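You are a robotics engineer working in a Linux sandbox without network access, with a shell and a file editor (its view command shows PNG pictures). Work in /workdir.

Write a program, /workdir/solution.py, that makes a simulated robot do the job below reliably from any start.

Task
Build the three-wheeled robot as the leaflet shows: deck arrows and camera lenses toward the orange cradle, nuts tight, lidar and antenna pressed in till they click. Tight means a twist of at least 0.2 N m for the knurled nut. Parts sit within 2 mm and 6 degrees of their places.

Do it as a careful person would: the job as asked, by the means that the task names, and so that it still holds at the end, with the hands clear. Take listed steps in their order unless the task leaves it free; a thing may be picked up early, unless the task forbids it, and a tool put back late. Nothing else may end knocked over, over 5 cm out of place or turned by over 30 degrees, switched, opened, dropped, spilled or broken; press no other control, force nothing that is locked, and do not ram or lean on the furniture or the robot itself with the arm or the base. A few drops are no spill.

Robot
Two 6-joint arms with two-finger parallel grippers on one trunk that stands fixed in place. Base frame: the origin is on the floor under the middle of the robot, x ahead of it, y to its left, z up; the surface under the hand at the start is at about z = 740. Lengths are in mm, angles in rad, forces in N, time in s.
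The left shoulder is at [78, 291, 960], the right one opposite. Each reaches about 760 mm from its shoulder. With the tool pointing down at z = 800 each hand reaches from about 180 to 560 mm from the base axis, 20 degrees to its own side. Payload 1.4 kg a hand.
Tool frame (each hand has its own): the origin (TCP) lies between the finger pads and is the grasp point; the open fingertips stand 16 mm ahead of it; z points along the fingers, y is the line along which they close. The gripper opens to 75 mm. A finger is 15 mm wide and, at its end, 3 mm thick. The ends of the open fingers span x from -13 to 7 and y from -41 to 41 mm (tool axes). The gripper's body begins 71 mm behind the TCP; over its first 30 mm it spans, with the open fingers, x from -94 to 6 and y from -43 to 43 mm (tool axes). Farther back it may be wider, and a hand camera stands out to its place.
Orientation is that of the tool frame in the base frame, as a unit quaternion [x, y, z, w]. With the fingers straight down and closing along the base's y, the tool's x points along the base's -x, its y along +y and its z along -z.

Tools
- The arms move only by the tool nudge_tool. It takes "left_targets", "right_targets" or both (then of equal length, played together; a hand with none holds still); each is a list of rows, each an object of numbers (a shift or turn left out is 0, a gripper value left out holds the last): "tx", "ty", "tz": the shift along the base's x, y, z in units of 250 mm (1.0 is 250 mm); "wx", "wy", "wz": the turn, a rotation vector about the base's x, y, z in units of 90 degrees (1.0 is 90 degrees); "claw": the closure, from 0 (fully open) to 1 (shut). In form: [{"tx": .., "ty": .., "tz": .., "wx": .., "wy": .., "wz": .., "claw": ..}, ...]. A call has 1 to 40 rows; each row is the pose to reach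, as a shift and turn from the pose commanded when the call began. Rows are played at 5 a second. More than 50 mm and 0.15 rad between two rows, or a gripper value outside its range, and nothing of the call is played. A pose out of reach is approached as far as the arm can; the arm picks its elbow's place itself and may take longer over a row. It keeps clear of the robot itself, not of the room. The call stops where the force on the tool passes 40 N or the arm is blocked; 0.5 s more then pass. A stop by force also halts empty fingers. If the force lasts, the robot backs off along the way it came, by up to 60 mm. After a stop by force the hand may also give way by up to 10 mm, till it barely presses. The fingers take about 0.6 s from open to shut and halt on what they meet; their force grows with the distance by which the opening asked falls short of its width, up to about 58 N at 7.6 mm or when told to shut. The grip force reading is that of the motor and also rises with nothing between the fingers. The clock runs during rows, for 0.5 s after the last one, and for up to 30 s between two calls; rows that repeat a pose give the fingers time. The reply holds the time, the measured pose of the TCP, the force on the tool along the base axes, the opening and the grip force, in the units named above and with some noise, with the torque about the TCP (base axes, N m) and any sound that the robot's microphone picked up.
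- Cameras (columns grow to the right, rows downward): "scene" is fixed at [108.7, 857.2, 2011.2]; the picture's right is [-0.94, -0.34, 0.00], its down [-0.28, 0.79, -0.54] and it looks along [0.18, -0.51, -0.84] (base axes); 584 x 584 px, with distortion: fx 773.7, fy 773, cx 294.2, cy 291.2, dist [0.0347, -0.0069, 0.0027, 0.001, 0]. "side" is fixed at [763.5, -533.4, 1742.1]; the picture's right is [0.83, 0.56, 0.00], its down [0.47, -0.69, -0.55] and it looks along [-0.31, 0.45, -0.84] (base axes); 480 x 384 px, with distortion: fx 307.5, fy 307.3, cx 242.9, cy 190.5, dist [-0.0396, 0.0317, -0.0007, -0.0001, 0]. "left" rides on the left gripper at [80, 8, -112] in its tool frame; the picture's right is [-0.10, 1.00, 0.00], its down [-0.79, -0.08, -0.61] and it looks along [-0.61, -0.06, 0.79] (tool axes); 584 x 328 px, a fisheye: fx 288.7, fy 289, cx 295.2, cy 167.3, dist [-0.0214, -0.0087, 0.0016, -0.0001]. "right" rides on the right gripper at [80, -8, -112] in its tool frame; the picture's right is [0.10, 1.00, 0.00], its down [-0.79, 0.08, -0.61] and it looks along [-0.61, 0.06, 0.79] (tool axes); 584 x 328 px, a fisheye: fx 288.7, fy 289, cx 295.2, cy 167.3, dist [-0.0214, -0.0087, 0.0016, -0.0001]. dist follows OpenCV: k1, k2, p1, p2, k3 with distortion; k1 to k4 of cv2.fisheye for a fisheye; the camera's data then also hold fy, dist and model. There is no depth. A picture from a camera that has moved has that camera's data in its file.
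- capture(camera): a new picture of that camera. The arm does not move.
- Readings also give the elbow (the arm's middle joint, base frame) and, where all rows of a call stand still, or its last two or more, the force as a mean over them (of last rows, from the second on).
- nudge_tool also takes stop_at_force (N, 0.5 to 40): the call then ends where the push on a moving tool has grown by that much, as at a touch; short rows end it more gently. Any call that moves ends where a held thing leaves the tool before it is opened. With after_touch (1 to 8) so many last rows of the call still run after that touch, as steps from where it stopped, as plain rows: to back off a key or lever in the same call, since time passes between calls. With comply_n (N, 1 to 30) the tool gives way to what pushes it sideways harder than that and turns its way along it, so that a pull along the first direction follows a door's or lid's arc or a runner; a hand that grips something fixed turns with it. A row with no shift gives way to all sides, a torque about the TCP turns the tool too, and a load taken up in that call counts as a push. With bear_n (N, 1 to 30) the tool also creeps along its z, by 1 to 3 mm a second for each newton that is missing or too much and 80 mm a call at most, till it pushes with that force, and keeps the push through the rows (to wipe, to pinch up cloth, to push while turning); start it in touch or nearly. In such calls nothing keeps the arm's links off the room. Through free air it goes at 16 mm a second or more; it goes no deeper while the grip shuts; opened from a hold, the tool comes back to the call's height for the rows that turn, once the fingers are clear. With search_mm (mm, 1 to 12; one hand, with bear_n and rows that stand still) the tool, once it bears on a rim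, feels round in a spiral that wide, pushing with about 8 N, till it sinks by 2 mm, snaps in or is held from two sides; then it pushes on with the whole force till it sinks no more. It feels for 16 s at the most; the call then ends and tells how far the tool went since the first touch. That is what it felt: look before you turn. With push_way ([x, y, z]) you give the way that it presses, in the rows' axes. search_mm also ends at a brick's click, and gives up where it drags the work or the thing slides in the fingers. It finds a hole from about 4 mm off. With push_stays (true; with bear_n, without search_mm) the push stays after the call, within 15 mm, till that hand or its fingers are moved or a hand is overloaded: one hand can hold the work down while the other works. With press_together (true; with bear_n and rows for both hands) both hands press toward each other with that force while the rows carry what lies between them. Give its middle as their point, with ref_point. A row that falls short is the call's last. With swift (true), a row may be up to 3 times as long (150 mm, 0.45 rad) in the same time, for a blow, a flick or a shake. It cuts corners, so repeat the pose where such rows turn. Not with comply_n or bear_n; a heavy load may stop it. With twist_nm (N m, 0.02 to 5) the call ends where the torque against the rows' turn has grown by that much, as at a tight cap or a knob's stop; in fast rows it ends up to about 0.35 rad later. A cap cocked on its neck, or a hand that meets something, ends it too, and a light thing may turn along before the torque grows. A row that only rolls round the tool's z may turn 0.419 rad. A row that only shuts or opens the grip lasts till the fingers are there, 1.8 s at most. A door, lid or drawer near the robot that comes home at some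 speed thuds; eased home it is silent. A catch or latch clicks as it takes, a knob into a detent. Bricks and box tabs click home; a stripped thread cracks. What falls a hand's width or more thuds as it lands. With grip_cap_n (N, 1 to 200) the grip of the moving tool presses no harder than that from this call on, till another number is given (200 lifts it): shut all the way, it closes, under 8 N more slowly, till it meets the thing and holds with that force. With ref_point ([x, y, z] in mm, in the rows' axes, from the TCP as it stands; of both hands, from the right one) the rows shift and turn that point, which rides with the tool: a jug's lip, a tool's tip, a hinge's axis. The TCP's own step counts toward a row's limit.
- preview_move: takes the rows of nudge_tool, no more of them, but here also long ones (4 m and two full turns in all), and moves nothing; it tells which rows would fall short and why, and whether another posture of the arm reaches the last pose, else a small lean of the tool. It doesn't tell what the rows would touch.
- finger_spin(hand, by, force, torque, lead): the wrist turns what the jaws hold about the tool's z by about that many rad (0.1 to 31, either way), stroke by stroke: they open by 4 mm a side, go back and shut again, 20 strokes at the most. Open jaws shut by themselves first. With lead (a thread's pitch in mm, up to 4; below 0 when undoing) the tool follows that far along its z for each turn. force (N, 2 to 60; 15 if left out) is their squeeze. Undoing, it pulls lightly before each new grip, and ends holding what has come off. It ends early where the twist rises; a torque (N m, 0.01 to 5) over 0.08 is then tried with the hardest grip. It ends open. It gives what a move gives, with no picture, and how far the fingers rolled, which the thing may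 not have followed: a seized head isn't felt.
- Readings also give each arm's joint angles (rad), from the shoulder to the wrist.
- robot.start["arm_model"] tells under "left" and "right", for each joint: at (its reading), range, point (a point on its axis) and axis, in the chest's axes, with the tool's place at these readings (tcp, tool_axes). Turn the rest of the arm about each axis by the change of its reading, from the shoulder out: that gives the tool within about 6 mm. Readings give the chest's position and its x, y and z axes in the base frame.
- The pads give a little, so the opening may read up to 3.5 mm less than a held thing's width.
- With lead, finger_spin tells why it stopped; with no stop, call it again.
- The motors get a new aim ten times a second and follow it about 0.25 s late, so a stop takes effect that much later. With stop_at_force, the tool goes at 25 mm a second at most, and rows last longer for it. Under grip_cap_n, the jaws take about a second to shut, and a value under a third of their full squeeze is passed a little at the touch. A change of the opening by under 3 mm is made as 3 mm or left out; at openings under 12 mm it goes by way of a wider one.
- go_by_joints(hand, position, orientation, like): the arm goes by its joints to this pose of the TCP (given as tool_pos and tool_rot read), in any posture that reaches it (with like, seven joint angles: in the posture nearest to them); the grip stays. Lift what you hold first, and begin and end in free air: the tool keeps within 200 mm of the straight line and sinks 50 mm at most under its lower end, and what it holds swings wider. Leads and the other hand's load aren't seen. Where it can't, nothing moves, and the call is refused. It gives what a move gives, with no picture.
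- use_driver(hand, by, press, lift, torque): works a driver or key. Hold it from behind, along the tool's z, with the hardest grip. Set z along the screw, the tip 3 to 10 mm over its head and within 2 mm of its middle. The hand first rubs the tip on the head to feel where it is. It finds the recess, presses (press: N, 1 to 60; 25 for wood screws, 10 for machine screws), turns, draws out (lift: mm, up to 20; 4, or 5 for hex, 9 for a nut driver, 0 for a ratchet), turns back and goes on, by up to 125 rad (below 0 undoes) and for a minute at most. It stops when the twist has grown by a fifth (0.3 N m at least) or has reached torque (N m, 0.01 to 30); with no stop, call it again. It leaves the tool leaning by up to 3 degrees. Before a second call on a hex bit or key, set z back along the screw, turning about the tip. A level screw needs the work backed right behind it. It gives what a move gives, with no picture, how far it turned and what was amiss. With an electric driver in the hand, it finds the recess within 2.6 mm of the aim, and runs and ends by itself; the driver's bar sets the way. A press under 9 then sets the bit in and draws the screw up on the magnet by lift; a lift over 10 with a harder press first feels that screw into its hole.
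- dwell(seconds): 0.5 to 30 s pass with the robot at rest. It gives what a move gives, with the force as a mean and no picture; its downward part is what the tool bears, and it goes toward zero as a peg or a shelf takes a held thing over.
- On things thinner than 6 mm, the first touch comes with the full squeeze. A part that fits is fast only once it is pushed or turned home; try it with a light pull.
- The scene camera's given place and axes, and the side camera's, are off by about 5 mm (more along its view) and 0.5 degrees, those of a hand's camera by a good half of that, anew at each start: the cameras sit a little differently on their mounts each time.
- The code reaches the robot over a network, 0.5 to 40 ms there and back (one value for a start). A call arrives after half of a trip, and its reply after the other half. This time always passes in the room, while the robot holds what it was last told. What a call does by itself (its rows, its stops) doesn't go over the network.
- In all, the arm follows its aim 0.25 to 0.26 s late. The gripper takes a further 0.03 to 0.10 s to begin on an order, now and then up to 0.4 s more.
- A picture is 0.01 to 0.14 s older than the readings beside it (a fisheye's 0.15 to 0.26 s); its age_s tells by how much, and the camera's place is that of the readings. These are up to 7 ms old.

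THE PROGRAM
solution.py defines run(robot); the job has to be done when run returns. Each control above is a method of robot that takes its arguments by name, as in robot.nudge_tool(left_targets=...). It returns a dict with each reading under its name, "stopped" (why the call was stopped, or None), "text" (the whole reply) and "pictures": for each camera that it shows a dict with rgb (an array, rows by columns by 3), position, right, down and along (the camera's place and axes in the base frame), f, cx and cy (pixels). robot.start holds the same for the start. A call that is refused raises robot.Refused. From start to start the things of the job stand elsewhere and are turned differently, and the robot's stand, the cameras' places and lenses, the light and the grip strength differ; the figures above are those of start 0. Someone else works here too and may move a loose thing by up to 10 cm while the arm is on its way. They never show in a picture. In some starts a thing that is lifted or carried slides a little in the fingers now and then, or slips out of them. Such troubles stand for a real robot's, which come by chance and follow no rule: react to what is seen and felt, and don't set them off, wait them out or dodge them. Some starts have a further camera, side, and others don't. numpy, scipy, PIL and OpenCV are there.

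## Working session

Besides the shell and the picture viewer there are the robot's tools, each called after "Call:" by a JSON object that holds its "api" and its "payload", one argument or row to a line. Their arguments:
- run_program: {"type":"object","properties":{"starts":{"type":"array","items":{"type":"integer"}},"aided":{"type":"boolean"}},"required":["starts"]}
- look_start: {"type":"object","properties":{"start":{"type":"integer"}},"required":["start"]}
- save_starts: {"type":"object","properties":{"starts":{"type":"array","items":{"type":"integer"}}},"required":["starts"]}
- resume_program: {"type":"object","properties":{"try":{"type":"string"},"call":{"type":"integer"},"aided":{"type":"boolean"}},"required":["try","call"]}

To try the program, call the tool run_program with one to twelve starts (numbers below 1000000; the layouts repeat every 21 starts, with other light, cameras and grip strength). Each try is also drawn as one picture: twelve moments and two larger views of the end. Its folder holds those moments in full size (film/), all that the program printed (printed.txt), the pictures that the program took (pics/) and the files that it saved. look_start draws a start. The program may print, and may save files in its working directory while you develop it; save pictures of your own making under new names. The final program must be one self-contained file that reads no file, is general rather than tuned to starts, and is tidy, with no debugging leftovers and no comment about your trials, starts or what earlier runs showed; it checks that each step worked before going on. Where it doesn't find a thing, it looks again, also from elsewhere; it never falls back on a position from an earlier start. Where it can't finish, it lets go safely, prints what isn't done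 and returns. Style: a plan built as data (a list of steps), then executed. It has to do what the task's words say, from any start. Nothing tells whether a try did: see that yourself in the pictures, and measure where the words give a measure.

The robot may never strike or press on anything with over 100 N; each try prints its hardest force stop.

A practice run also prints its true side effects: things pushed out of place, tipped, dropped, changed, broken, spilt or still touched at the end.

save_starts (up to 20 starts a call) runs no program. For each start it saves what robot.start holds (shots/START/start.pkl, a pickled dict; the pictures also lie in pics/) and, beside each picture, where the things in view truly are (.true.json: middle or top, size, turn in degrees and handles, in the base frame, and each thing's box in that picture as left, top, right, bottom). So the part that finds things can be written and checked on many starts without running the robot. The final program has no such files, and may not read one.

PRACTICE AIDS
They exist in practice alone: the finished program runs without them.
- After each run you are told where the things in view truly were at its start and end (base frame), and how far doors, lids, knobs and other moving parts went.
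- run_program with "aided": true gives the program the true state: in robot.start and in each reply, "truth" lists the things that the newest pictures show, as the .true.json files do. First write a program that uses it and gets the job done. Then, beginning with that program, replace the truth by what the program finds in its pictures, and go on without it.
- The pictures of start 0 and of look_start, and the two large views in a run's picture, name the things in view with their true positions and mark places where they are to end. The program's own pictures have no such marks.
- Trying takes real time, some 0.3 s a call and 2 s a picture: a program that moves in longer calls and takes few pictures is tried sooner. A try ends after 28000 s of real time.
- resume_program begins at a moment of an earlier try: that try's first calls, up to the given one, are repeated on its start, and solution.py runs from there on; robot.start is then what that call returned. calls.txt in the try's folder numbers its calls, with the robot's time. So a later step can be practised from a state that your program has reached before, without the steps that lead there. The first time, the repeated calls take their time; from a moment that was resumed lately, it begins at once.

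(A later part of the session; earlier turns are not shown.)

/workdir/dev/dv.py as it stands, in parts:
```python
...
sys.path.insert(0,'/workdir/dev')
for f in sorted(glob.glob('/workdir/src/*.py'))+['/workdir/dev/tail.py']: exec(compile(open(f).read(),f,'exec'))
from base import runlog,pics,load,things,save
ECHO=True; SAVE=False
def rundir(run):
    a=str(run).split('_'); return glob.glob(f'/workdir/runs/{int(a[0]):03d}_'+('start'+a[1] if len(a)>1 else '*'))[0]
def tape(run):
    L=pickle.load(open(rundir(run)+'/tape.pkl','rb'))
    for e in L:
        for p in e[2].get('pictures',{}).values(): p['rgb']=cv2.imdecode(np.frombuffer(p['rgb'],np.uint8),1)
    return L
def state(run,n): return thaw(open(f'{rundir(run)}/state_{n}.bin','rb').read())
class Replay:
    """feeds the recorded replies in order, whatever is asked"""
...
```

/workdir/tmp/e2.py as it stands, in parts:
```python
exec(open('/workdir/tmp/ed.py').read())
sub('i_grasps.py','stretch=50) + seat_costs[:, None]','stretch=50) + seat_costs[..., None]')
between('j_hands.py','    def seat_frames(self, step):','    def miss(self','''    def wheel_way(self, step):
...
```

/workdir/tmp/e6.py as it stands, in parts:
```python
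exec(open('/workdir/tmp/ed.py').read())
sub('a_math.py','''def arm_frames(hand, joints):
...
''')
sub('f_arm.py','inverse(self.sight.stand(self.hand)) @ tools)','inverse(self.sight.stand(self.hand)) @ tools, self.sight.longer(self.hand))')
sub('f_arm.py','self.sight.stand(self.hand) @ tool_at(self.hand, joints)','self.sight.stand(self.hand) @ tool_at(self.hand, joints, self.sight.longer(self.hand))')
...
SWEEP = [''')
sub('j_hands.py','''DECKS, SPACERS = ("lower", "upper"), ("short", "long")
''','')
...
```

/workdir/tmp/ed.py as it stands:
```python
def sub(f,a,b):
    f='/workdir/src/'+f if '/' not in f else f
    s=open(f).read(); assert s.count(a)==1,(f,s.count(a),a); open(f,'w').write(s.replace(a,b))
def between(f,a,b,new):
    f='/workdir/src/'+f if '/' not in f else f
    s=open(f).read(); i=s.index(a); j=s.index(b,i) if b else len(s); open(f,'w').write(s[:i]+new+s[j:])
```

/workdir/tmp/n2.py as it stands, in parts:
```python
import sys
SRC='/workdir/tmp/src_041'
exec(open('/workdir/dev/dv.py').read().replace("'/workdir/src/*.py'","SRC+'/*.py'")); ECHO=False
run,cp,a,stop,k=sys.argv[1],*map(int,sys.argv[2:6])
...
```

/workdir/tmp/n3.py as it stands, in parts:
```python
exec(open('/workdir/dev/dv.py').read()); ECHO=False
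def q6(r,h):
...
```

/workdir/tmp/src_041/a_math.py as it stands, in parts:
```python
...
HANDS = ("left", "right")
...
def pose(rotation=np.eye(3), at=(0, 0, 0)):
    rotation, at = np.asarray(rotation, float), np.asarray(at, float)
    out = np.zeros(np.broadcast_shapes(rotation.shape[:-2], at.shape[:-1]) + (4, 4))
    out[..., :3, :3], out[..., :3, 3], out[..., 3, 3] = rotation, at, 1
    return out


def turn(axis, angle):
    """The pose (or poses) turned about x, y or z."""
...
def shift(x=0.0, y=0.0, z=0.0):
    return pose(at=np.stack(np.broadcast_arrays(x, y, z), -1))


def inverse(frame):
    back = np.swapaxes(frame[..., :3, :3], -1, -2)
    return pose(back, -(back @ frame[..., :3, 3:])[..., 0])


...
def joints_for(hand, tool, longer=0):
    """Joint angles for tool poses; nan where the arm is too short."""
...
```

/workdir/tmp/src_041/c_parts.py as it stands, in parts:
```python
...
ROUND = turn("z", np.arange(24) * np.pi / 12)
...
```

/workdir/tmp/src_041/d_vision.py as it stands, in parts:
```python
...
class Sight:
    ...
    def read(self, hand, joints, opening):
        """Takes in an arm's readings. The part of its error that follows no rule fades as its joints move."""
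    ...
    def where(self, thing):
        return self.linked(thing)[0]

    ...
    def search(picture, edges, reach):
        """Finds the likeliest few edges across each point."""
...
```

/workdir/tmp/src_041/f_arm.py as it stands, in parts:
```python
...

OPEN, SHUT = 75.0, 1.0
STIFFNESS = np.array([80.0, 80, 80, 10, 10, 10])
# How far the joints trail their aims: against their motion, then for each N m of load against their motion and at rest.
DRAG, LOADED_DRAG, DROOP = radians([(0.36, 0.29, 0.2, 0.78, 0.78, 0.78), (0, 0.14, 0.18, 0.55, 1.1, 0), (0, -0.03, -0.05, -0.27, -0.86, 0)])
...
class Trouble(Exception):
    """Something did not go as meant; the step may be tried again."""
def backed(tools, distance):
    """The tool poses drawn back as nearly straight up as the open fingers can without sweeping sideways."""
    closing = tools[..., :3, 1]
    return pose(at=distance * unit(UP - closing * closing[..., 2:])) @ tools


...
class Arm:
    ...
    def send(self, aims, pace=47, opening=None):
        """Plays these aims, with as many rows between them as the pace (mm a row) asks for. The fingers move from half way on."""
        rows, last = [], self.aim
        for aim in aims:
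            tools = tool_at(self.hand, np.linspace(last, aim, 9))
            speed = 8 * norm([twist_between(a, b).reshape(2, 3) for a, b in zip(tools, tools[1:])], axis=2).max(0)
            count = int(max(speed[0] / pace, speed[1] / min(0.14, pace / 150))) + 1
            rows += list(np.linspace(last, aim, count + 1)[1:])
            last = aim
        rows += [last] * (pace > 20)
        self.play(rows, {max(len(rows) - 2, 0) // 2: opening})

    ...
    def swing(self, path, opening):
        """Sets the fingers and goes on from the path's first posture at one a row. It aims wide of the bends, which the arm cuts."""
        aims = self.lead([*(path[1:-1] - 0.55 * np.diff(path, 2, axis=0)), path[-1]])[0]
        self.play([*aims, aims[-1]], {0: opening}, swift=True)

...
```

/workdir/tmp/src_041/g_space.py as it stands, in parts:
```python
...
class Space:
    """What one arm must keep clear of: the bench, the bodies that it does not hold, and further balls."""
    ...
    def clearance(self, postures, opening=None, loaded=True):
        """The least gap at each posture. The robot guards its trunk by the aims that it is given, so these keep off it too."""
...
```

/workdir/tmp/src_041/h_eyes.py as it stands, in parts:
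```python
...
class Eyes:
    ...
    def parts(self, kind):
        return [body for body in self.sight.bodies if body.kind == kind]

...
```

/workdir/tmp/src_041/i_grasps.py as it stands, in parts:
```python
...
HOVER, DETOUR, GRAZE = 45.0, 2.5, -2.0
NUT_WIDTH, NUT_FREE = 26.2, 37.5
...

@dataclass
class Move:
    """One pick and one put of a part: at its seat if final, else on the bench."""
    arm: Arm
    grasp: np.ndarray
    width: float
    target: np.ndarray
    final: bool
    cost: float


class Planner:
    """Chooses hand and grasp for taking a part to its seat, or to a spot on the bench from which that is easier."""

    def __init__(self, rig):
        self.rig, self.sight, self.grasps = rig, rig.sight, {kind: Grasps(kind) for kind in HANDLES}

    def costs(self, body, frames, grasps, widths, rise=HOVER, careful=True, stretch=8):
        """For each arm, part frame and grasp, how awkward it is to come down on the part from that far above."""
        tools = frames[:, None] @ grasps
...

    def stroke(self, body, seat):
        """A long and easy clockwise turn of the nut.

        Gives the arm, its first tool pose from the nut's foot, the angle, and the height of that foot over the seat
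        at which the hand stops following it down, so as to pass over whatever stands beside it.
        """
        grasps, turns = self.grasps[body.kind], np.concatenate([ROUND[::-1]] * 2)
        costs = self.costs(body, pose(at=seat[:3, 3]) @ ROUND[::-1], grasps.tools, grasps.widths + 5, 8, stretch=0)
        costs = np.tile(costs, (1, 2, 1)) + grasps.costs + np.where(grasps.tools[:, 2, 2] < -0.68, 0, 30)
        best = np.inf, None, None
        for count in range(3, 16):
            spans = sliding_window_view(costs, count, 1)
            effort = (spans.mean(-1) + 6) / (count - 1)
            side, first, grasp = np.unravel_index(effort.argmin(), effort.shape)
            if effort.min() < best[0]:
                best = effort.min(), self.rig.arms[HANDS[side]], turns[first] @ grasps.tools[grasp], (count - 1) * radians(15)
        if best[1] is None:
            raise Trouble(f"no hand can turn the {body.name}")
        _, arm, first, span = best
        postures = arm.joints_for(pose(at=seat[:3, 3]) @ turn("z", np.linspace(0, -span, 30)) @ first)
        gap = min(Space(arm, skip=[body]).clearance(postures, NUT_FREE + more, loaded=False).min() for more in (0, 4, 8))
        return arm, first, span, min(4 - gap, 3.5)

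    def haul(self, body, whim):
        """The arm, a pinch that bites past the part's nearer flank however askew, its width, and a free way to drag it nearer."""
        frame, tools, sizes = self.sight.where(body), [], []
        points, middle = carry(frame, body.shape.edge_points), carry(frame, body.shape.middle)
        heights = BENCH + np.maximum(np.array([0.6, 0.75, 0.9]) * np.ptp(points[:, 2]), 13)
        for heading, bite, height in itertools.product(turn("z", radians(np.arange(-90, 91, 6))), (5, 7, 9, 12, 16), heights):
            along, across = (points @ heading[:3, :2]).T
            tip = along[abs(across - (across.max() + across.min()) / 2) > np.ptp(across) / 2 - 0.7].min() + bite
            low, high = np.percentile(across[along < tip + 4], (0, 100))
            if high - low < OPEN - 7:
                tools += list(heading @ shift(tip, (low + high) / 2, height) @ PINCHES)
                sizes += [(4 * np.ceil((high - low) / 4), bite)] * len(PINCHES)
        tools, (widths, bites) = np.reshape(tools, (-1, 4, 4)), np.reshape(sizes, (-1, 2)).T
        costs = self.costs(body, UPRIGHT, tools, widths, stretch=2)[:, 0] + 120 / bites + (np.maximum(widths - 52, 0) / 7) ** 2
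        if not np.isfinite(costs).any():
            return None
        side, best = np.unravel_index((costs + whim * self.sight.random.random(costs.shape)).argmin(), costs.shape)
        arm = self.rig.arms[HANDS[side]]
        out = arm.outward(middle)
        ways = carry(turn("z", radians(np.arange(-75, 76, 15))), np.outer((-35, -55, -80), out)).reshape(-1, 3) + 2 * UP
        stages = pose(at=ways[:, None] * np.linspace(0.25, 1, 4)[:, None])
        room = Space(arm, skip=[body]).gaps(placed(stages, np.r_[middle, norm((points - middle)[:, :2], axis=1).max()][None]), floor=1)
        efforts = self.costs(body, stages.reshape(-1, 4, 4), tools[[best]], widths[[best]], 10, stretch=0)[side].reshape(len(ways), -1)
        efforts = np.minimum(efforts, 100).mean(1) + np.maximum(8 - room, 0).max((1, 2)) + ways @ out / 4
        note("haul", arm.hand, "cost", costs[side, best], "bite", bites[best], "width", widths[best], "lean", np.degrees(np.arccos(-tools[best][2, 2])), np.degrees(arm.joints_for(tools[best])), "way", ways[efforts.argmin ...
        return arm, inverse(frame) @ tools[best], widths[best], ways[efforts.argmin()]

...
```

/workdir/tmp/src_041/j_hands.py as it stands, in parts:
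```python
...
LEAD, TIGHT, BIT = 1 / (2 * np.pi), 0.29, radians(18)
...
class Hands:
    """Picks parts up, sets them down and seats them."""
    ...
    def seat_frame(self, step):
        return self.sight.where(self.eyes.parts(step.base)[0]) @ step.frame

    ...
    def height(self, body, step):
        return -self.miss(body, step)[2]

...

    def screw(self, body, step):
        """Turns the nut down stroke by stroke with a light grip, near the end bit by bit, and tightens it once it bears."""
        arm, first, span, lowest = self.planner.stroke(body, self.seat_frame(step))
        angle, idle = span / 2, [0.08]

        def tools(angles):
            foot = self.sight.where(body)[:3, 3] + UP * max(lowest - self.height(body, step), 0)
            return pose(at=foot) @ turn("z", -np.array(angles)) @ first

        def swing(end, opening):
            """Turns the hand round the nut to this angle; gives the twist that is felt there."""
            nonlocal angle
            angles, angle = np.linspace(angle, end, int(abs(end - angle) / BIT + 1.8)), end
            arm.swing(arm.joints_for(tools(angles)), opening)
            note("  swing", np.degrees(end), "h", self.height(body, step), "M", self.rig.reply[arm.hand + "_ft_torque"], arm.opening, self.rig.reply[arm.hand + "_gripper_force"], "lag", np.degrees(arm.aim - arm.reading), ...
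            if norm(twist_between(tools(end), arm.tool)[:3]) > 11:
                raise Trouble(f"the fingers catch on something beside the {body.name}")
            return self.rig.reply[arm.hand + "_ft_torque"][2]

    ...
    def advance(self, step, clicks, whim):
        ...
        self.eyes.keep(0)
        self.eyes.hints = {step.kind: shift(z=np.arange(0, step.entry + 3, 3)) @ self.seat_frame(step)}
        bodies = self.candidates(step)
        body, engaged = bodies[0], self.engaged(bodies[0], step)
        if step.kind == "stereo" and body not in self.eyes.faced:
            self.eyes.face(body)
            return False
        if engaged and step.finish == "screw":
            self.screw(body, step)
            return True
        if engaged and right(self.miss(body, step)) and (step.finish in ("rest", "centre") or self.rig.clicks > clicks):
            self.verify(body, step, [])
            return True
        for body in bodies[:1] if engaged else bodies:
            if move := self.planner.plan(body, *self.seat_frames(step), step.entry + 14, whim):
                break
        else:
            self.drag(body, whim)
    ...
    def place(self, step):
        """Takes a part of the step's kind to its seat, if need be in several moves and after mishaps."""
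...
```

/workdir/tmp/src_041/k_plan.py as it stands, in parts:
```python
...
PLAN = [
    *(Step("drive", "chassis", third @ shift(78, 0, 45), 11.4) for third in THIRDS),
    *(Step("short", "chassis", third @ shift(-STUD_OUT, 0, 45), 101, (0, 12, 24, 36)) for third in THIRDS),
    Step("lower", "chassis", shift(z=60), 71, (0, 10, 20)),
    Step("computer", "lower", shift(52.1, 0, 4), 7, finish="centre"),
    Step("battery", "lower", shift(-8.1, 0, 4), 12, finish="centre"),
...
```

```bash
cd /workdir && sed -n 1730,1797p runs/041_start219/notes.txt | grep -v " fit " | sed 's/  */ /g' | cut -c1-200; echo; sed -n 1960,2016p runs/041_start230/notes.txt | grep -v " fit " | sed 's/  */ /g' | cut -c1-200
```

```text
[951 2565s] swing 0.00 h 1.31 M (-0.06 -0.03 -0.04) 37.60 0.00 lag [-0.61 2.51 -2.74 3.25 -0.46 -2.23] off [ 5.9 -2.93 2.81]
[952 2574s] swing 135.00 h 1.31 M (0.04 -0.05 0.11) 25.60 19.10 lag [ 0.49 1.84 -1.72 1.68 0.79 2.56] off [ 2.89 -0.34 -0.05]
[953 2583s] swing 0.00 h 0.97 M (-0.05 -0.03 -0.07) 37.60 0.10 lag [-0.71 1.8 -1.17 2.3 -0.46 -2.17] off [ 7.09 -3.63 3.77]
[954 2593s] swing 134.34 h 0.97 M (0.05 0.06 0.09) 25.60 16.10 lag [ 0.45 1.9 -1.7 1.72 0.56 2.71] off [ 3.23 -0.31 0.76]
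[955 2602s] swing 0.00 h 0.64 M (-0.08 0.00 -0.06) 37.60 0.10 lag [-0.44 2.08 -2.08 1.74 -0.67 -0.98] off [ 2.7 -0.55 1.41]
[957 2603s] height 0.70
[958 2608s] swing 37.56 h 0.70 M (0.01 0.00 0.09) 25.60 14.90 lag [ 0.2 -1.7 0.28 -0.53 1.43 1.89] off [1.71 1.25 1.06]
[959 2613s] swing 73.56 h 0.61 M (-0.02 -0.01 0.13) 25.60 14.80 lag [ 0.23 1.34 -1.17 1.23 0.95 2.23] off [ 1.05 0.48 -0.72]
[960 2619s] swing 109.56 h 0.52 M (0.02 0.02 0.18) 25.60 14.30 lag [ 0.41 1.47 -1.35 1.39 1.1 2.52] off [ 1.43 -0.56 0.18]
[961 2626s] TEXT (stopped in row 4 (left hand): the held thing left the tool; the commanded pose is now the measured one)
[961 2626s] TROUBLE the left arm was stopped: stopped in row 4 (left hand): the held thing left the tool; the commanded pose is now the measured one 
[965 2634s] stroke left 135.00 lowest 3.50 lean 37.50 [ 3.23 -0. 12.2 ] ((-31.00 56.00 47.00 67.00 -36.00 -73.00) (-16.00 54.00 51.00 63.00 36.00 70.00))
[975 2642s] pick miss [ 1.61 1.03 1.05 -0.12 0.26 -0.04] above 12.85 opening 35.20
[976 2642s] swing 58.50 h 0.07 M (-0.04 -0.07 -0.07) 37.60 0.00 lag [-0.2 1.36 -0.82 0.82 -1.24 -1.51] off [ 0.99 -2.15 2.83]
[978 2644s] swing 76.50 h 0.07 M (0.01 0.08 0.08) 37.60 0.00 lag [ 0.27 -1.77 0.71 -0.84 1.64 1.77] off [0.9 2.7 0.94]
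[979 2645s] swing 58.50 h 0.07 M (-0.03 -0.07 -0.08) 37.60 0.00 lag [-0.11 1.39 -1.32 1.33 -1.49 -1.66] off [ 0.27 -3.5 1.06]
[981 2654s] swing 76.50 h 0.07 M (0.10 0.08 0.49) 25.40 33.40 lag [ 0.43 -1.56 0.57 -0.81 1.64 3.26] off [ 0.77 -0.05 1.43]
[981 2654s] tighten 0.41
[982 2656s] swing 58.50 h 0.07 M (-0.02 -0.03 -0.07) 37.40 0.10 lag [-0.14 1.32 -0.85 1.14 -1.48 -1.56] off [ 1.77 -3.55 2.86]
[984 2664s] swing 76.50 h 0.07 M (-0.09 -0.48 -0.02) 24.00 35.80 lag [ 0.5 -1.7 0.95 -0.01 1.24 2.61] off [ 5.69 -0.55 4.38]
[984 2664s] tighten -0.10
[985 2665s] TEXT (stopped in row 1 (left hand): the held thing left the tool; the commanded pose is now the measured one)
[985 2665s] TROUBLE the left arm was stopped: stopped in row 1 (left hand): the held thing left the tool; the commanded pose is now the measured one 
[989 2669s] stroke left 135.00 lowest 3.50 lean 30.00 [ 2.65 -0. 9.09] ((-29.00 60.00 39.00 72.00 -29.00 -71.00) (-19.00 58.00 42.00 69.00 28.00 69.00))
[996 2676s] pick miss [ 0.93 1.05 1.63 0.05 0.09 -0.19] above 15.28 opening 34.20
[997 2676s] swing 58.50 h -0.01 M (-0.04 -0.03 -0.06) 37.60 0.00 lag [-0.21 1.47 -1.34 1.25 -1.04 -1.18] off [ 0.37 -1.75 0.83]
[999 2677s] swing 76.50 h -0.01 M (0.06 0.02 0.07) 37.60 0.00 lag [ 0.12 -1.85 0.35 -0.62 1.34 1.8 ] off [-0.21 2.89 -0.54]
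[1000 2678s] swing 58.50 h -0.01 M (-0.10 -0.06 -0.13) 37.60 0.00 lag [-0.09 1.5 -1.4 1.31 -1.28 -1.6 ] off [ 0.05 -3.18 0.77]
[1002 2688s] swing 76.50 h -0.01 M (0.19 0.04 0.42) 25.40 30.30 lag [ 0.58 -1.79 0.71 -0.78 1.85 3.34] off [ 1.33 -0.8 1.14]
[1002 2688s] tighten 0.35
[1003 2690s] swing 58.50 h -0.01 M (-0.06 -0.05 -0.10) 37.40 0.00 lag [-0.19 1.42 -1. 0.94 -1.39 -1.49] off [ 0.49 -2.79 1.52]
[1005 2699s] swing 76.50 h -0.01 M (0.12 0.04 0.50) 25.20 51.70 lag [ 0.53 -2.05 1.22 -1.17 1.86 3.75] off [ 1.81 -0.54 1.75]
[1005 2699s] tighten 0.43
[1010 2706s] verify 0.82 [ 0.05 -0.41 -0.73 0.12 -0.09 0. ] 0.84 [ 1.06 -1.05 -1.78 -0.04 -0.53 -0. ]
[1010 2706s] checkpoint 

[1215 2922s] swing 135.00 h 1.50 M (0.11 0.02 0.12) 26.00 16.30 lag [ 0.52 2.58 -2.9 2.65 0.51 2.16] off [ 2.02 -0.2 -0.06]
[1216 2931s] swing 0.00 h 1.17 M (0.00 -0.04 -0.04) 37.20 0.00 lag [-0.52 2.13 -1.97 2.58 -0.13 -1.85] off [ 3.95 -2.84 1.58]
[1218 2932s] height 1.26
[1219 2941s] swing 135.00 h 1.26 M (0.09 0.01 0.18) 25.80 15.30 lag [ 0.38 0.65 0.85 -0.21 0.69 2.38] off [0.96 0.24 0.01]
[1220 2948s] swing 0.00 h 0.92 M (-0.02 -0.03 -0.08) 37.80 0.10 lag [-0.6 2.15 -2.34 2.58 -0.65 -2.08] off [ 2.78 -1.15 -1.26]
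[1221 2956s] TEXT (stopped in row 8 (left hand): the held thing left the tool; the commanded pose is now the measured one)
[1221 2956s] TROUBLE the left arm was stopped: stopped in row 8 (left hand): the held thing left the tool; the commanded pose is now the measured one 
[1225 2964s] stroke left 135.00 lowest 3.50 lean 30.00 [ 2.65 -0. 9.09] ((-28.00 58.00 41.00 72.00 -28.00 -71.00) (-18.00 57.00 43.00 70.00 29.00 69.00))
[1233 2970s] pick miss [ 1.96 -0.05 0.69 -0.03 0.25 0.02] above 16.12 opening 33.20
[1234 2973s] swing 0.00 h 0.79 M (-0.04 -0.06 -0.04) 37.00 0.10 lag [-0.68 2.17 -1.73 2.94 -0.12 -2.12] off [ 6.6 -3.95 2.86]
[1235 2977s] TEXT (stopped in row 6 (left hand): the held thing left the tool; the commanded pose is now the measured one)
[1235 2977s] TROUBLE the left arm was stopped: stopped in row 6 (left hand): the held thing left the tool; the commanded pose is now the measured one 
[1239 2982s] stroke left 135.00 lowest 3.50 lean 30.00 [ 2.65 -0. 9.09] ((-28.00 58.00 41.00 71.00 -28.00 -71.00) (-18.00 57.00 43.00 70.00 29.00 69.00))
[1246 2989s] pick miss [ 1.49 -0.65 -0.1 0. 0.19 -0.04] above 15.99 opening 34.20
[1247 2991s] swing 0.00 h 0.87 M (-0.03 -0.06 -0.08) 37.80 0.00 lag [-0.57 1.92 -1.74 1.41 -0.51 -1.35] off [ 2.58 1.15 -0.76]
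[1248 2997s] TEXT (stopped in row 6 (left hand): the held thing left the tool; the commanded pose is now the measured one)
[1248 2997s] TROUBLE the left arm was stopped: stopped in row 6 (left hand): the held thing left the tool; the commanded pose is now the measured one 
[1252 3001s] stroke left 135.00 lowest 3.50 lean 30.00 [ 2.65 -0. 9.09] ((-28.00 58.00 41.00 71.00 -28.00 -71.00) (-18.00 57.00 43.00 69.00 29.00 69.00))
[1259 3007s] pick miss [-0.09 0.71 -1.25 0.12 0.13 -0.14] above 16.07 opening 34.20
[1260 3010s] swing 0.00 h 0.92 M (0.05 0.01 -0.09) 37.80 0.00 lag [-0.5 2.02 -0.02 4. 0.02 -1.68] off [ 8.08 -14.97 10.86]
[1260 3010s] TROUBLE the fingers catch on something beside the nut 
[1263 3015s] stroke left 135.00 lowest 3.50 lean 30.00 [ 2.65 -0. 9.09] ((-28.00 58.00 41.00 71.00 -28.00 -71.00) (-18.00 57.00 43.00 69.00 29.00 69.00))
```

```bash
cd /workdir && cat > tmp/n5.py <<'E'
import sys
SRC='/workdir/tmp/src_041'
exec(open('/workdir/dev/dv.py').read().replace("'/workdir/src/*.py'","SRC+'/*.py'")); ECHO=False
run,cp,stop,k=sys.argv[1],*map(int,sys.argv[2:5])
L=tape(run); R=Replay(L,cp,stop); eyes=state(run,cp); eyes.rig.robot=R; H=Hands(eyes); S=eyes.sight
o=Hands.reach
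def reach(self,arm,body,grasp,width):
    g=S.where(body)@grasp
    print(R.i,arm.hand,g.round(2),[np.degrees(arm.joints_for(backed(g,h))).round() for h in (0,10,20,30,45)])
    return o(self,arm,body,grasp,width)
Hands.reach=reach
MAX_MISHAPS=0
try: H.place(PLAN[k])
except (Replay.End,Trouble): pass
E
python tmp/n5.py 041_227 845 883 15
```

```text
845 right [[   0.08   -1.      0.04  534.78]
 [  -0.96   -0.09   -0.27 -438.73]
 [   0.28   -0.01   -0.96  760.93]
 [   0.      0.      0.      1.  ]] [array([  -7.,   55.,   81.,   41.,   16., -102.]), array([  -7.,   54.,   80.,   42.,   16., -102.]), array([  -7.,   53.,   80.,   44.,   16., -102.]), array([  -7.,   52.,   80.,   45.,   16., -102.]), array([  -7.,   50.,   79.,   48.,   16., -102.])]
882 right [[ -0.71  -0.71   0.   391.53]
 [ -0.71   0.71   0.    22.12]
 [  0.     0.    -1.   885.6 ]
 [  0.     0.     0.     1.  ]] [array([45., 60., 38., 83., -1.,  0.]), array([45., 61., 34., 86., -1.,  0.]), array([45., 62., 29., 90., -1.,  0.]), array([45., 66., 19., 96., -1.,  0.]), array([45., nan, nan, nan, -1.,  0.])]
Trying again: the right arm does not reach that far.
```

```bash
cd /workdir && cat tmp/ed.py && cat > tmp/e1.py <<'E'
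exec(open('/workdir/tmp/ed.py').read())
between('i_grasps.py','    def stroke(self','    def haul(self','''    def stroke(self, body, seat, whim):
        """A long and easy clockwise turn of the nut; the whim makes it another and a shorter one."""
        grasps, frames = self.grasps[body.kind], pose(at=seat[:3, 3]) @ ROUND[::-1]
        costs, entries = (np.tile(self.costs(body, frames, grasps.tools, grasps.widths + 5, rise, stretch=stretch), (1, 2, 1))
                          for rise, stretch in ((8, STRETCH), (HOVER + 8, 8)))
        costs += grasps.costs + 30 * (grasps.tools[:, 2, 2] > -0.68) + whim * self.sight.random.random((2, 1, len(grasps.costs)))
        best = np.inf, None
        for count in range(2, 15 - 3 * whim):
            downs = sliding_window_view(entries, count + 1, 1) + abs(np.arange(count + 1) - count / 2) / 2
            effort = (sliding_window_view(costs, count + 1, 1).mean(-1) + downs.min(-1) / 4 + 6) / count
            choice = np.unravel_index(effort.argmin(), effort.shape)
            if effort[choice] < best[0]:
                best = effort[choice], (*choice, *radians(15) * np.array([count, np.clip(downs[choice].argmin(), 0.6, count - 0.6)]))
        if not best[1]:
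            raise Trouble(f"no hand can turn the {body.name}")
        side, start, grasp, span, entry = best[1]
        arm, first = self.rig.arms[HANDS[side]], ROUND[-1 - start % len(ROUND)] @ grasps.tools[grasp]
        postures = arm.joints_for(pose(at=seat[:3, 3]) @ turn("z", np.linspace(0, -span, 30)) @ first)
        gap = min(Space(arm, skip=[body]).clearance(postures, NUT_FREE + more, loaded=False).min() for more in (0, 4, 8))
        return Stroke(arm, first, span, entry, min(4 - gap, 3.5))

''')
sub('i_grasps.py','''class Planner:''','''@dataclass
class Stroke:
    """A turn of the hand round a nut: its first pose from the nut's foot, the angle, and where on that it comes down.

    It follows the nut down to the lowest height only, so as to pass over whatever stands beside it.
    """
    arm: Arm
    first: np.ndarray
    span: float
    entry: float
    lowest: float


STRETCH = 100
class Planner:''')
E
python tmp/e1.py; cat > tmp/n6.py <<'E'
exec(open('/workdir/dev/dv.py').read()); ECHO=False
import re
for run in sys.argv[1:]:
    txt=open(rundir(run)+'/notes.txt').read()
    m=re.search(r'\[(\d+) \d+s\] === STEP 13',txt)
    if not m: continue
    eyes=state(run,int(m[1])); H=Hands(eyes); S=eyes.sight; nuts=eyes.parts('nut')
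    for k in range(3):
        seat=H.seat_frame(PLAN[13+k]); body=nuts[k]; S.belief.values[body]=shift(z=6)@seat
        for STRETCH,whim in ((0,0),(40,0),(100,0),(100,1)):
            t=time.time(); s=H.planner.stroke(body,seat,whim); q=np.degrees(s.arm.joints_for(pose(at=seat[:3,3])@turn('z',-np.linspace(0,s.span,20))@s.first))
            print(run,k,STRETCH,whim,s.arm.hand,'span',round(np.degrees(s.span)),'entry',round(np.degrees(s.entry)),'lean',round(np.degrees(np.arccos(-s.first[2,2]))),'low',round(s.lowest,1),(inverse(s.first)@(0,0,11.65,1))[:3].round(1),'j3',q[:,2].min().round(),q[:,2].max().round(),'j4',q[:,3].max().round(),round(time.time()-t,1))
        S.belief.values[body]=seat
E
python tmp/n6.py 041_211 041_219 041_227 041_214
```

```text
def sub(f,a,b):
    f='/workdir/src/'+f if '/' not in f else f
    s=open(f).read(); assert s.count(a)==1,(f,s.count(a),a); open(f,'w').write(s.replace(a,b))
def between(f,a,b,new):
    f='/workdir/src/'+f if '/' not in f else f
    s=open(f).read(); i=s.index(a); j=s.index(b,i) if b else len(s); open(f,'w').write(s[:i]+new+s[j:])
041_211 0 0 0 left span 75 entry 45 lean 45 low 0.2 [ 0.   0.  11.5] j3 44.0 68.0 j4 42.0 0.2
041_211 0 40 0 left span 75 entry 45 lean 45 low 0.2 [ 0.   0.  11.5] j3 44.0 68.0 j4 42.0 0.2
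041_211 0 100 0 left span 75 entry 45 lean 45 low 0.2 [ 0.   0.  11.5] j3 44.0 68.0 j4 42.0 0.2
041_211 0 100 1 left span 75 entry 45 lean 45 low 0.2 [ 0.   0.  11.5] j3 44.0 68.0 j4 42.0 0.2
041_211 1 0 0 left span 150 entry 45 lean 30 low 3.5 [ 2.7 -0.   9.1] j3 49.0 85.0 j4 74.0 0.5
041_211 1 40 0 left span 150 entry 45 lean 30 low 3.5 [ 2.7 -0.   9.1] j3 49.0 85.0 j4 74.0 0.4
041_211 1 100 0 left span 150 entry 45 lean 30 low 3.5 [ 2.7 -0.   9.1] j3 49.0 85.0 j4 74.0 0.4
041_211 1 100 1 left span 150 entry 105 lean 38 low 3.5 [ 3.2 -0.  12.2] j3 50.0 97.0 j4 74.0 0.4
041_211 2 0 0 right span 135 entry 45 lean 38 low 3.5 [ 3.2 -0.  12.2] j3 37.0 87.0 j4 75.0 0.4
041_211 2 40 0 right span 135 entry 45 lean 45 low 3.5 [ 3.7 -0.  11.7] j3 43.0 99.0 j4 72.0 0.4
041_211 2 100 0 right span 120 entry 90 lean 38 low 3.5 [ 3.2  0.  12.2] j3 57.0 87.0 j4 57.0 0.4
041_211 2 100 1 right span 135 entry 45 lean 45 low 3.5 [ 3.7 -0.  11.7] j3 43.0 99.0 j4 72.0 0.4
041_219 0 0 0 left span 45 entry 30 lean 45 low -0.1 [ 0.   0.  11.5] j3 44.0 54.0 j4 33.0 0.1
041_219 0 40 0 left span 45 entry 30 lean 45 low -0.1 [ 0.   0.  11.5] j3 44.0 54.0 j4 33.0 0.1
041_219 0 100 0 left span 45 entry 30 lean 45 low -0.1 [ 0.   0.  11.5] j3 44.0 54.0 j4 33.0 0.1
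041_219 0 100 1 left span 45 entry 30 lean 45 low -0.1 [ 0.   0.  11.5] j3 44.0 54.0 j4 33.0 0.1
041_219 1 0 0 left span 135 entry 45 lean 38 low 3.5 [ 3.2 -0.  12.2] j3 49.0 89.0 j4 66.0 0.4
041_219 1 40 0 left span 135 entry 45 lean 45 low 3.5 [ 3.7  0.  11.7] j3 55.0 100.0 j4 61.0 0.4
041_219 1 100 0 left span 135 entry 45 lean 45 low 3.5 [ 3.7  0.  11.7] j3 55.0 100.0 j4 61.0 0.4
041_219 1 100 1 left span 135 entry 45 lean 45 low 3.5 [ 3.7  0.  11.7] j3 55.0 100.0 j4 61.0 0.3
041_219 2 0 0 right span 120 entry 30 lean 45 low 3.5 [ 3.7 -0.  11.7] j3 39.0 85.0 j4 60.0 0.3
041_219 2 40 0 right span 120 entry 30 lean 45 low 3.5 [ 3.7 -0.  11.7] j3 39.0 85.0 j4 60.0 0.3
041_219 2 100 0 right span 105 entry 75 lean 45 low 3.5 [ 3.7 -0.  11.7] j3 45.0 85.0 j4 55.0 0.3
041_219 2 100 1 right span 105 entry 75 lean 45 low 3.5 [ 3.7 -0.  11.7] j3 45.0 85.0 j4 55.0 0.3
041_227 0 0 0 left span 150 entry 75 lean 30 low 0.3 [ 2.7 -0.   9.1] j3 52.0 86.0 j4 72.0 0.5
041_227 0 40 0 left span 150 entry 75 lean 30 low 0.3 [ 2.7 -0.   9.1] j3 52.0 86.0 j4 72.0 0.4
041_227 0 100 0 left span 150 entry 75 lean 30 low 0.3 [ 2.7 -0.   9.1] j3 52.0 86.0 j4 72.0 0.4
041_227 0 100 1 left span 150 entry 75 lean 30 low 0.3 [ 2.7 -0.   9.1] j3 52.0 86.0 j4 72.0 0.4
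041_227 1 0 0 left span 210 entry 75 lean 0 low 3.5 [0.  0.  9.8] j3 79.0 100.0 j4 64.0 0.8
041_227 1 40 0 left span 210 entry 75 lean 0 low 3.5 [0.  0.  9.8] j3 79.0 100.0 j4 64.0 0.7
041_227 1 100 0 left span 210 entry 75 lean 0 low 3.5 [0.  0.  9.8] j3 79.0 100.0 j4 64.0 0.7
041_227 1 100 1 left span 165 entry 75 lean 8 low 3.5 [ 0.  -0.  11.5] j3 90.0 95.0 j4 63.0 0.7
041_227 2 0 0 left span 210 entry 105 lean 8 low 3.5 [-0.  -0.  11.5] j3 65.0 72.0 j4 71.0 0.8
041_227 2 40 0 left span 210 entry 105 lean 8 low 3.5 [-0.  -0.  11.5] j3 65.0 72.0 j4 71.0 0.9
041_227 2 100 0 left span 210 entry 105 lean 8 low 3.5 [-0.  -0.  11.5] j3 65.0 72.0 j4 71.0 0.9
041_227 2 100 1 left span 165 entry 75 lean 30 low 3.5 [ 2.7 -0.   9.1] j3 64.0 102.0 j4 77.0 0.8
041_214 0 0 0 right span 135 entry 75 lean 38 low 0.5 [3.2 0.  8.7] j3 34.0 83.0 j4 73.0 0.2
041_214 0 40 0 right span 135 entry 75 lean 45 low 0.5 [ 0.  -0.  11.5] j3 43.0 96.0 j4 67.0 0.2
041_214 0 100 0 right span 120 entry 60 lean 45 low 0.5 [ 0.  -0.  11.5] j3 52.0 96.0 j4 58.0 0.2
041_214 0 100 1 right span 135 entry 75 lean 45 low 3.0 [ 0. -0.  8.] j3 44.0 95.0 j4 66.0 0.2
041_214 1 0 0 right span 180 entry 90 lean 15 low 3.5 [1.4 0.  9.6] j3 49.0 63.0 j4 79.0 0.6
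041_214 1 40 0 right span 165 entry 90 lean 30 low 3.5 [ 2.7 -0.   9.1] j3 53.0 90.0 j4 75.0 0.6
041_214 1 100 0 right span 165 entry 90 lean 30 low 3.5 [ 2.7 -0.   9.1] j3 53.0 90.0 j4 75.0 0.6
041_214 1 100 1 right span 165 entry 90 lean 30 low 3.5 [ 2.7 -0.   9.1] j3 53.0 90.0 j4 75.0 0.6
041_214 2 0 0 right span 210 entry 150 lean 0 low 3.5 [0.  0.  9.8] j3 59.0 85.0 j4 72.0 0.6
041_214 2 40 0 right span 210 entry 150 lean 0 low 3.5 [0.  0.  9.8] j3 59.0 85.0 j4 72.0 0.6
041_214 2 100 0 right span 210 entry 150 lean 0 low 3.5 [0.  0.  9.8] j3 59.0 85.0 j4 72.0 0.6
041_214 2 100 1 right span 165 entry 105 lean 38 low 3.5 [ 3.2 -0.  12.2] j3 80.0 117.0 j4 65.0 0.6
```

```bash
cd /workdir && cat > tmp/e2.py <<'E'
exec(open('/workdir/tmp/ed.py').read())
sub('i_grasps.py','''STRETCH = 100
''','')
sub('i_grasps.py','(8, STRETCH)','(8, 100)')
sub('i_grasps.py','''best = effort[choice], (*choice, *radians(15) * np.array([count, np.clip(downs[choice].argmin(), 0.6, count - 0.6)]))''','''best = effort[choice], (*choice, count * radians(15), downs[choice].argmin() * radians(15))''')
sub('j_hands.py','''    def screw(self, body, step):''','''    def screw(self, body, step, whim):''')
sub('j_hands.py','''        arm, first, span, lowest = self.planner.stroke(body, self.seat_frame(step))
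        angle, idle = span / 2, [0.08]
''','''        stroke = self.planner.stroke(body, self.seat_frame(step), whim)
        arm, span, angle, idle = stroke.arm, stroke.span, stroke.entry, [0.08]
        first, lowest = stroke.first, stroke.lowest  #dbg
''')
sub('j_hands.py','''UP * max(lowest - self.height(body, step), 0)
            return pose(at=foot) @ turn("z", -np.array(angles)) @ first''','''UP * max(stroke.lowest - self.height(body, step), 0)
            return pose(at=foot) @ turn("z", -np.array(angles)) @ stroke.first''')
sub('j_hands.py','''            angles, angle = np.linspace(angle, end, int(abs(end - angle) / BIT + 1.8)), end
            arm.swing(arm.joints_for(tools(angles)), opening)
''','''            angles, angle = np.linspace(angle, end, 40), end
            bends = abs(np.diff(arm.joints_for(tools(angles))[:, 2]))
            rows = np.r_[0, np.maximum(abs(np.diff(angles)) / BIT, bends / BEND).cumsum()]
            arm.swing(arm.joints_for(tools(np.interp(np.linspace(0, rows[-1], int(rows[-1] + 1.8)), rows, angles))), opening)
''')
sub('j_hands.py','''            self.screw(body, step)
            return True''','''            self.screw(body, step, whim)
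            return True''')
sub('j_hands.py','''            self.screw(body, step)
        return True''','''            self.screw(body, step, whim)
        return True''')
sub('f_arm.py','OPEN, SHUT = 75.0, 1.0\n','OPEN, SHUT = 75.0, 1.0\nBEND = radians(14)  # The most by which the elbow follows in one row.\n')
sub('f_arm.py','count = int(max(speed[0] / pace, speed[1] / min(0.14, pace / 150))) + 1','count = int(max(speed[0] / pace, speed[1] / min(0.14, pace / 150), abs(aim - last)[2] / BEND)) + 1')
E
python tmp/e2.py; cat src/e_search.py; ls runs/041_start228 runs/041_start228/pics | head -20; tail -3 runs/041_start228/calls.txt; cat runs/041_start228/printed.txt; free -m; nproc; cat /sys/fs/cgroup/memory.max /sys/fs/cgroup/memory.peak /sys/fs/cgroup/memory.events 2>/dev/null
```

```text
# ---------------------------------------------------------------- finding bodies

class Canvas:
    """A picture, with how well the bodies known so far explain each of its pixels."""

    def __init__(self, sight, picture, skip=None):
        self.picture, self.shades, self.skip = picture, shades(picture.tones), skip
        self.grid = np.stack(np.meshgrid(*(np.arange(0.5, n, 2) for n in picture.size)), -1)
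        self.rays = picture.rays(self.grid)
        self.shown = picture.shows(self.grid)
        self.layers = np.dstack([self.shades, np.zeros(self.shades.shape[:2], np.float32)])
        self.depth = np.zeros(self.shown.shape, np.float32)
        self.bench = np.zeros(self.shown.shape, bool)
        self.paint(sight)

    def paint(self, sight, body=None):
        """Works out what to expect, all over or round one body."""
        self.camera = sight.where(self.picture)
        low, high = np.zeros(2, int), np.array(self.shown.shape[::-1])
        if body:
            pixels = self.picture.pixels(carry(inverse(self.camera) @ sight.where(body), body.shape.edge_points)) / 2
            low, high = np.maximum(low, pixels.min(0).astype(int) - 4), np.minimum(high, pixels.max(0).astype(int) + 5)
        if (high <= low).any():
            return
        part, full = np.s_[low[1]:high[1], low[0]:high[0]], np.s_[2 * low[1]:2 * high[1], 2 * low[0]:2 * high[0]]
        rays = self.rays.reshape(*self.shown.shape, 3)[part]
        depth, material, normal = sight.cast(self.picture, rays.reshape(-1, 3), self.skip)
        depth, material = depth.reshape(rays.shape[:2]), material.reshape(rays.shape[:2])
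        self.depth[part] = cv2.erode(depth.astype(np.float32), np.ones((3, 3))) * self.shown[part]
        self.bench[part] = ~np.isin(material, [MATERIAL[name] for name in ("unknown", "gripper", "paper")])
        seen = self.shades[full]
        expected = np.dstack([shades(lit(material, normal[:, 2].reshape(depth.shape))), material]).astype(np.float32)
        expected = np.pad(expected.repeat(2, 0).repeat(2, 1), ((2, 2), (2, 2), (0, 0)), "edge")
        beside = [expected[i:i + seen.shape[0], j:j + seen.shape[1]] for i, j in ((2, 2), (0, 0), (0, 4), (4, 0), (4, 4))]
        best = explained(seen, beside[0][..., :3], beside[0][..., 3].astype(int))
        for other in beside[1:]:
            differs = abs(other - beside[0]).max(2) > 0.1
            best[differs] = np.maximum(best[differs], explained(seen[differs], other[differs, :3], other[differs, 3].astype(int)))
        self.layers[full + (3,)] = best

    def clues(self, material):
        """Lines of sight, to what is known there, of the pixels that look like this material and are not explained; and weights."""
        layers = self.layers[:2 * self.shown.shape[0]:2, :2 * self.shown.shape[1]:2]
        best = np.max([likeness(layers[..., :3], shades(lit(material, np.array(upness))), material) for upness in (0.0, 1.0)], 0)
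        gain = np.clip(best - layers[..., 3] - 1, 0, 3) * (self.bench & (self.depth > 60))
        index = np.flatnonzero(gain)
        depth = self.depth.ravel()[index]
        return self.rays[index] @ self.camera[:3, :3].T * depth[:, None], gain.ravel()[index] * depth / self.picture.focal[0]

    def gains(self, shape, frames, count):
        """For each pose of the shape, the gain in log likelihood over the pixels that it would cover, and their number.

        The fewer points of its skin are used, the rougher the poses are taken to be, and the less a mismatch costs.
        """
        relative = (inverse(self.camera) @ frames).astype(np.float32)
        out = np.zeros((2, len(frames)))
        middles = relative[:, :3, :3] @ shape.middle + relative[:, :3, 3]
        reach = 1.3 * shape.radius * self.picture.focal[0] / norm(middles, axis=1)
        near = np.flatnonzero(self.picture.shows(self.picture.pixels(middles), -reach[:, None], False))
        if len(near):
            turned = np.swapaxes(relative[near, :3, :3], 1, 2)
            points = shape.skin[:count].astype(np.float32) @ turned + relative[near, None, :3, 3]
            depth, pixels = norm(points, axis=2), self.picture.pixels(points)
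            facing = -(shape.skin_normals[:count].astype(np.float32) @ turned * points).sum(2) / depth
            free = cv2.remap(self.depth, *np.moveaxis(pixels / 2 - 0.25, 2, 0).astype(np.float32), cv2.INTER_NEAREST)
            area = np.maximum(facing, 0) * (free > depth - 12) * (self.picture.focal[0] / np.maximum(depth, 250)) ** 2
            area *= shape.skin_areas(count)
            seen, material = sample(self.layers, pixels), shape.skin_materials[:count]
            expected = shades(lit(material, frames[near, 2, :3] @ shape.skin_normals[:count].T))
            gain = np.clip(likeness(seen[..., :3], expected, material) - seen[..., 3], -min(4, count / 40), 6)
            out[:, near] = (gain * area).sum(1), area.sum(1)
        return out

    def align(self, sight, body, cov):
        """The twist, of those that this covariance allows, that best lays the body on its colours."""
        frame, root, random = sight.where(body), np.linalg.cholesky(cov), sight.random

        def merit(crowd):
            gain, area = self.gains(body.shape, twisted(frame, crowd @ root.T), 700 if body.shape.radius > 80 else 250)
            return gain - 0.02 * np.median(area) * (crowd ** 2).sum(1)

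        crowd = random.normal(size=(500, 6)) * random.uniform(0.5, 1.6, (500, 1))
        crowd = crowd[np.argsort(-merit(crowd))[:60]]
        for _ in range(24):
            a, b, c = (random.permutation(crowd) for _ in range(3))
            crowd = np.vstack([crowd, a + random.uniform(0.2, 0.9, (60, 1)) * (b - c)])
            crowd = crowd[np.argsort(-merit(crowd))[:60]]
        return root @ crowd[0]


class Search:
    """Looks for bodies in several pictures at once, by trying poses against the colours that are still unexplained."""

    def __init__(self, sight, pictures, hints=None):
        self.sight, self.random, self.hints = sight, sight.random, hints or {}
        self.canvases = [Canvas(sight, picture) for picture in pictures]

    def merit(self, kind, frames, count):
        """Gain of each pose, in which a tilt or a place above the bench counts a little against it, and gain per pixel."""
        gain, area = sum(canvas.gains(SHAPES[kind], frames, count) for canvas in self.canvases)
        lift = self.lift(kind, frames)
        tilt = np.arccos(np.clip(frames[:, 2, :3] @ KINDS[kind].stances[:, 2, :3].T, -1, 1)).min(1)
        doubt = 0.02 * np.minimum(lift, 4) + 0.002 * lift + 0.05 * (tilt / KINDS[kind].tilts) ** 2
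        inside = self.sight.on_bench(frames[:, :3, 3], -30)
        return np.where(inside, gain - np.minimum(abs(gain), 10000) * doubt, -np.inf), gain / np.maximum(area, 1)

    @staticmethod
    def lift(kind, frames):
        return (frames[:, 2, :3] @ SHAPES[kind].corners.T).min(1) + frames[:, 2, 3] - BENCH

    def guesses(self, kind, material, count, stances):
        """Poses that put a point of this material on an unexplained pixel of its colour."""
        shape = SHAPES[kind]
        clues = [canvas.clues(material) for canvas in self.canvases]
        weights = np.concatenate([weight for _, weight in clues]).astype(float)
        if not len(weights):
            return np.zeros((0, 4, 4))
        pick = self.random.choice(len(weights), count, p=weights / weights.sum())
        ways = np.vstack([way for way, _ in clues])[pick]
        origins = np.repeat([canvas.camera[:3, 3] for canvas in self.canvases], [len(way) for way, _ in clues], 0)[pick]
        frames = turn("z", KINDS[kind].swing * self.random.uniform(-1, 1, count)) @ self.random.choice(stances, count)
        raised = self.random.exponential(8 if len(stances) < 4 else 30, count) * (self.random.random(count) < 0.3)
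        beneath = np.clip((origins + ways)[:, 2] - BENCH, 0, STUD_TOP) * (self.random.random(count) < 0.5 * bool(self.hints))
        frames[:, 2, 3] = KINDS[kind].raised * np.where(beneath > 12, beneath, raised) - self.lift(kind, frames)
        ways = unit(ways)
        choices = self.random.choice(np.flatnonzero(shape.skin_materials == material), (count, 4))
        facing = np.einsum("nij,nkj,ni->nk", frames[:, :3, :3], shape.skin_normals[choices], ways)
        points = np.einsum("nij,nj->ni", frames[:, :3, :3], shape.skin[choices[np.arange(count), facing.argmin(1)]])
        run = (frames[:, 2, 3] + points[:, 2] - origins[:, 2]) / np.minimum(ways[:, 2], -0.05)
        frames[:, :2, 3] = (origins + ways * run[:, None] - points)[:, :2]
        return frames

    def shaken(self, kind, frames, size, count):
        """So many poses near each of these, the first being the pose itself."""
        shape, known = SHAPES[kind], KINDS[kind]
        sigma = np.array([shape.radius, shape.radius, 25 * known.raised, 5 * known.tilts, 5 * known.tilts, 1.5]) * size
        twists = self.random.normal(size=(len(frames), count, 6)) * sigma * (self.random.random((len(frames), count, 6)) < 0.6)
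        twists[:, 0] = 0
        twists, frames = twists.reshape(-1, 6), frames.repeat(count, 0)
        out = self.turned(kind, frames, spin(twists[:, 3:]))
        out[:, :3, 3] += twists[:, :3]
        lift = self.lift(kind, out)
        out[:, 2, 3] -= np.where((lift < 0) | (self.random.random(len(out)) < 0.2) & twists.any(1), lift, 0)
        return out

    @staticmethod
    def turned(kind, frames, rotations):
        middle = SHAPES[kind].middle
        turned = rotations @ frames[..., :3, :3]
        return pose(turned, frames[..., :3, 3] + (frames[..., :3, :3] - turned) @ middle)

    def refined(self, kind, frames, rounds):
        for keep, size, count in rounds:
            tried = self.shaken(kind, frames[:keep], size, 28)
            merit = self.merit(kind, tried, count)[0].reshape(-1, 28)
            frames = tried.reshape(-1, 28, 4, 4)[np.arange(len(merit)), merit.argmax(1)][np.argsort(-merit.max(1))]
        return frames

    def distinct(self, kind, frames, apart, angle, count):
        """The first few of these poses that differ from all before them in place or, turns that don't matter aside, in angle."""
        chosen = frames[:1]
        for frame in frames[1:]:
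            likeness = np.einsum("nij,kij->nk", chosen[:, :3, :3], (frame @ KINDS[kind].turns)[:, :3, :3]).max(1)
            near = norm(chosen[:, :3, 3] - frame[:3, 3], axis=1) < apart
            if len(chosen) < count and not (near & (likeness > 1 + 2 * np.cos(angle))).any():
                chosen = np.concatenate([chosen, frame[None]])
        return chosen

    def candidates(self, kind, tumbled=False, barred=()):
        """The likeliest few poses of one more body of this kind, each with its gain in all and per pixel."""
        known, radius = KINDS[kind], SHAPES[kind].radius
        stances, areas = np.concatenate([known.stances, TUMBLES]) if tumbled else known.stances, SHAPES[kind].material_areas
        materials = np.flatnonzero((areas > 0.08 * areas.max()) & (np.arange(len(areas)) != MATERIAL["unknown"]))
        frames = np.concatenate([*(self.guesses(kind, material, 1400 // len(materials), stances) for material in materials),
                                 self.hints.get(kind, np.zeros((0, 4, 4)))])
        for place in barred:
            frames = frames[norm(frames[:, :3, 3] - place, axis=1) > 1.5 * radius]
        if not len(frames):
            return []
        frames = self.distinct(kind, frames[np.argsort(-self.merit(kind, frames, 48)[0])[:300]], radius, 0.9, 18)
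        frames = self.refined(kind, frames, [(18, 0.25, 64), (14, 0.15, 96)])
        frames = self.refined(kind, self.distinct(kind, frames, radius / 2, 0.4, 6), [(6, 0.1, 128), (6, 0.05, 200)])
        if len(known.turns) < len(ROUND):
            turns, first = turn("z", np.linspace(-1, 1, 90) * known.swing), frames[0, :3, :3]
            around = np.concatenate([self.turned(kind, frames[:1], axes @ turns[:, :3, :3] @ axes.T) for axes in (np.eye(3), first)])
            around = around[np.argsort(-self.merit(kind, around, 400)[0])]
            frames = np.concatenate([frames[:4], self.distinct(kind, around, radius, 0.4, 4)])
        frames = self.refined(kind, frames, [(8, 0.06, 300), (6, 0.04, 400)])
        frames = self.refined(kind, self.distinct(kind, frames, radius / 2, 0.4, 4), [(4, 0.025, 400), (4, 0.015, 400)])
        return [found for found in zip(frames, *self.merit(kind, frames, 700)) if found[1] > 40 and found[2] > 0.1]

    def fitted(self, kind, frame, most):
        """Adds a body and fits it to the pictures that show it best; gives it with the share of its edges that they show."""
        known, size = KINDS[kind], 2 + SHAPES[kind].radius / 40
        tilt = np.degrees(known.tilts)
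        body = self.sight.add(kind, frame, spread(size, size, 0.1 + 3 * known.raised, tilt, tilt, 4))
        areas = np.array([canvas.gains(body.shape, frame[None], 100)[1, 0] for canvas in self.canvases])
        shares = [self.sight.fit(self.canvases[k].picture, body, 0.33) for k in np.argsort(-areas)[:most] if areas[k] > 15]
        shares = [share for share in shares if share is not None]
        return body, sum(shares) / (len(shares) + 0.2)

    def find(self, kind):
        """Adds the body of this kind whose colours and edges are likeliest to the belief; None if there is no likely one."""
        sight, barred = self.sight, []
        for attempt in range(3):
            tried = []
            for frame, gain, per_pixel in self.candidates(kind, attempt == 1, barred if attempt == 2 else ()):
                before = sight.belief.copy()
                body, share = self.fitted(kind, frame, 4)
                tried.append((share + 0.1 * np.log(gain), share, sight.where(body)))
                note("  candidate", kind, frame[:3, 3], gain, per_pixel, share)  #dbg
                barred.append(frame[:3, 3])
                sight.forget(body)
                sight.belief = before
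                if share > 0.66:
                    break
            _, share, frame = max(tried, key=lambda trial: trial[0], default=(0, 0, None))
            if share > 0.36:
                body, _ = self.fitted(kind, frame, 8)
                for canvas in self.canvases:
                    canvas.paint(sight, body)
                return body
        return None
runs/041_start228:
calls.txt
film
film.png
pics
printed.txt
solution.py

runs/041_start228/pics:
000_left.json
000_left.png
000_right.json
000_right.png
000_scene.json
000_scene.png
000_side.json
000_side.png
004_left.json
004_left.png
007_right.json
59 102.7 s dwell
60 102.7 s capture
61 102.8 s capture
               total        used        free      shared  buff/cache   available
Mem:            3984         354        3217          13         644        3630
Swap:              0           0           0
2
```

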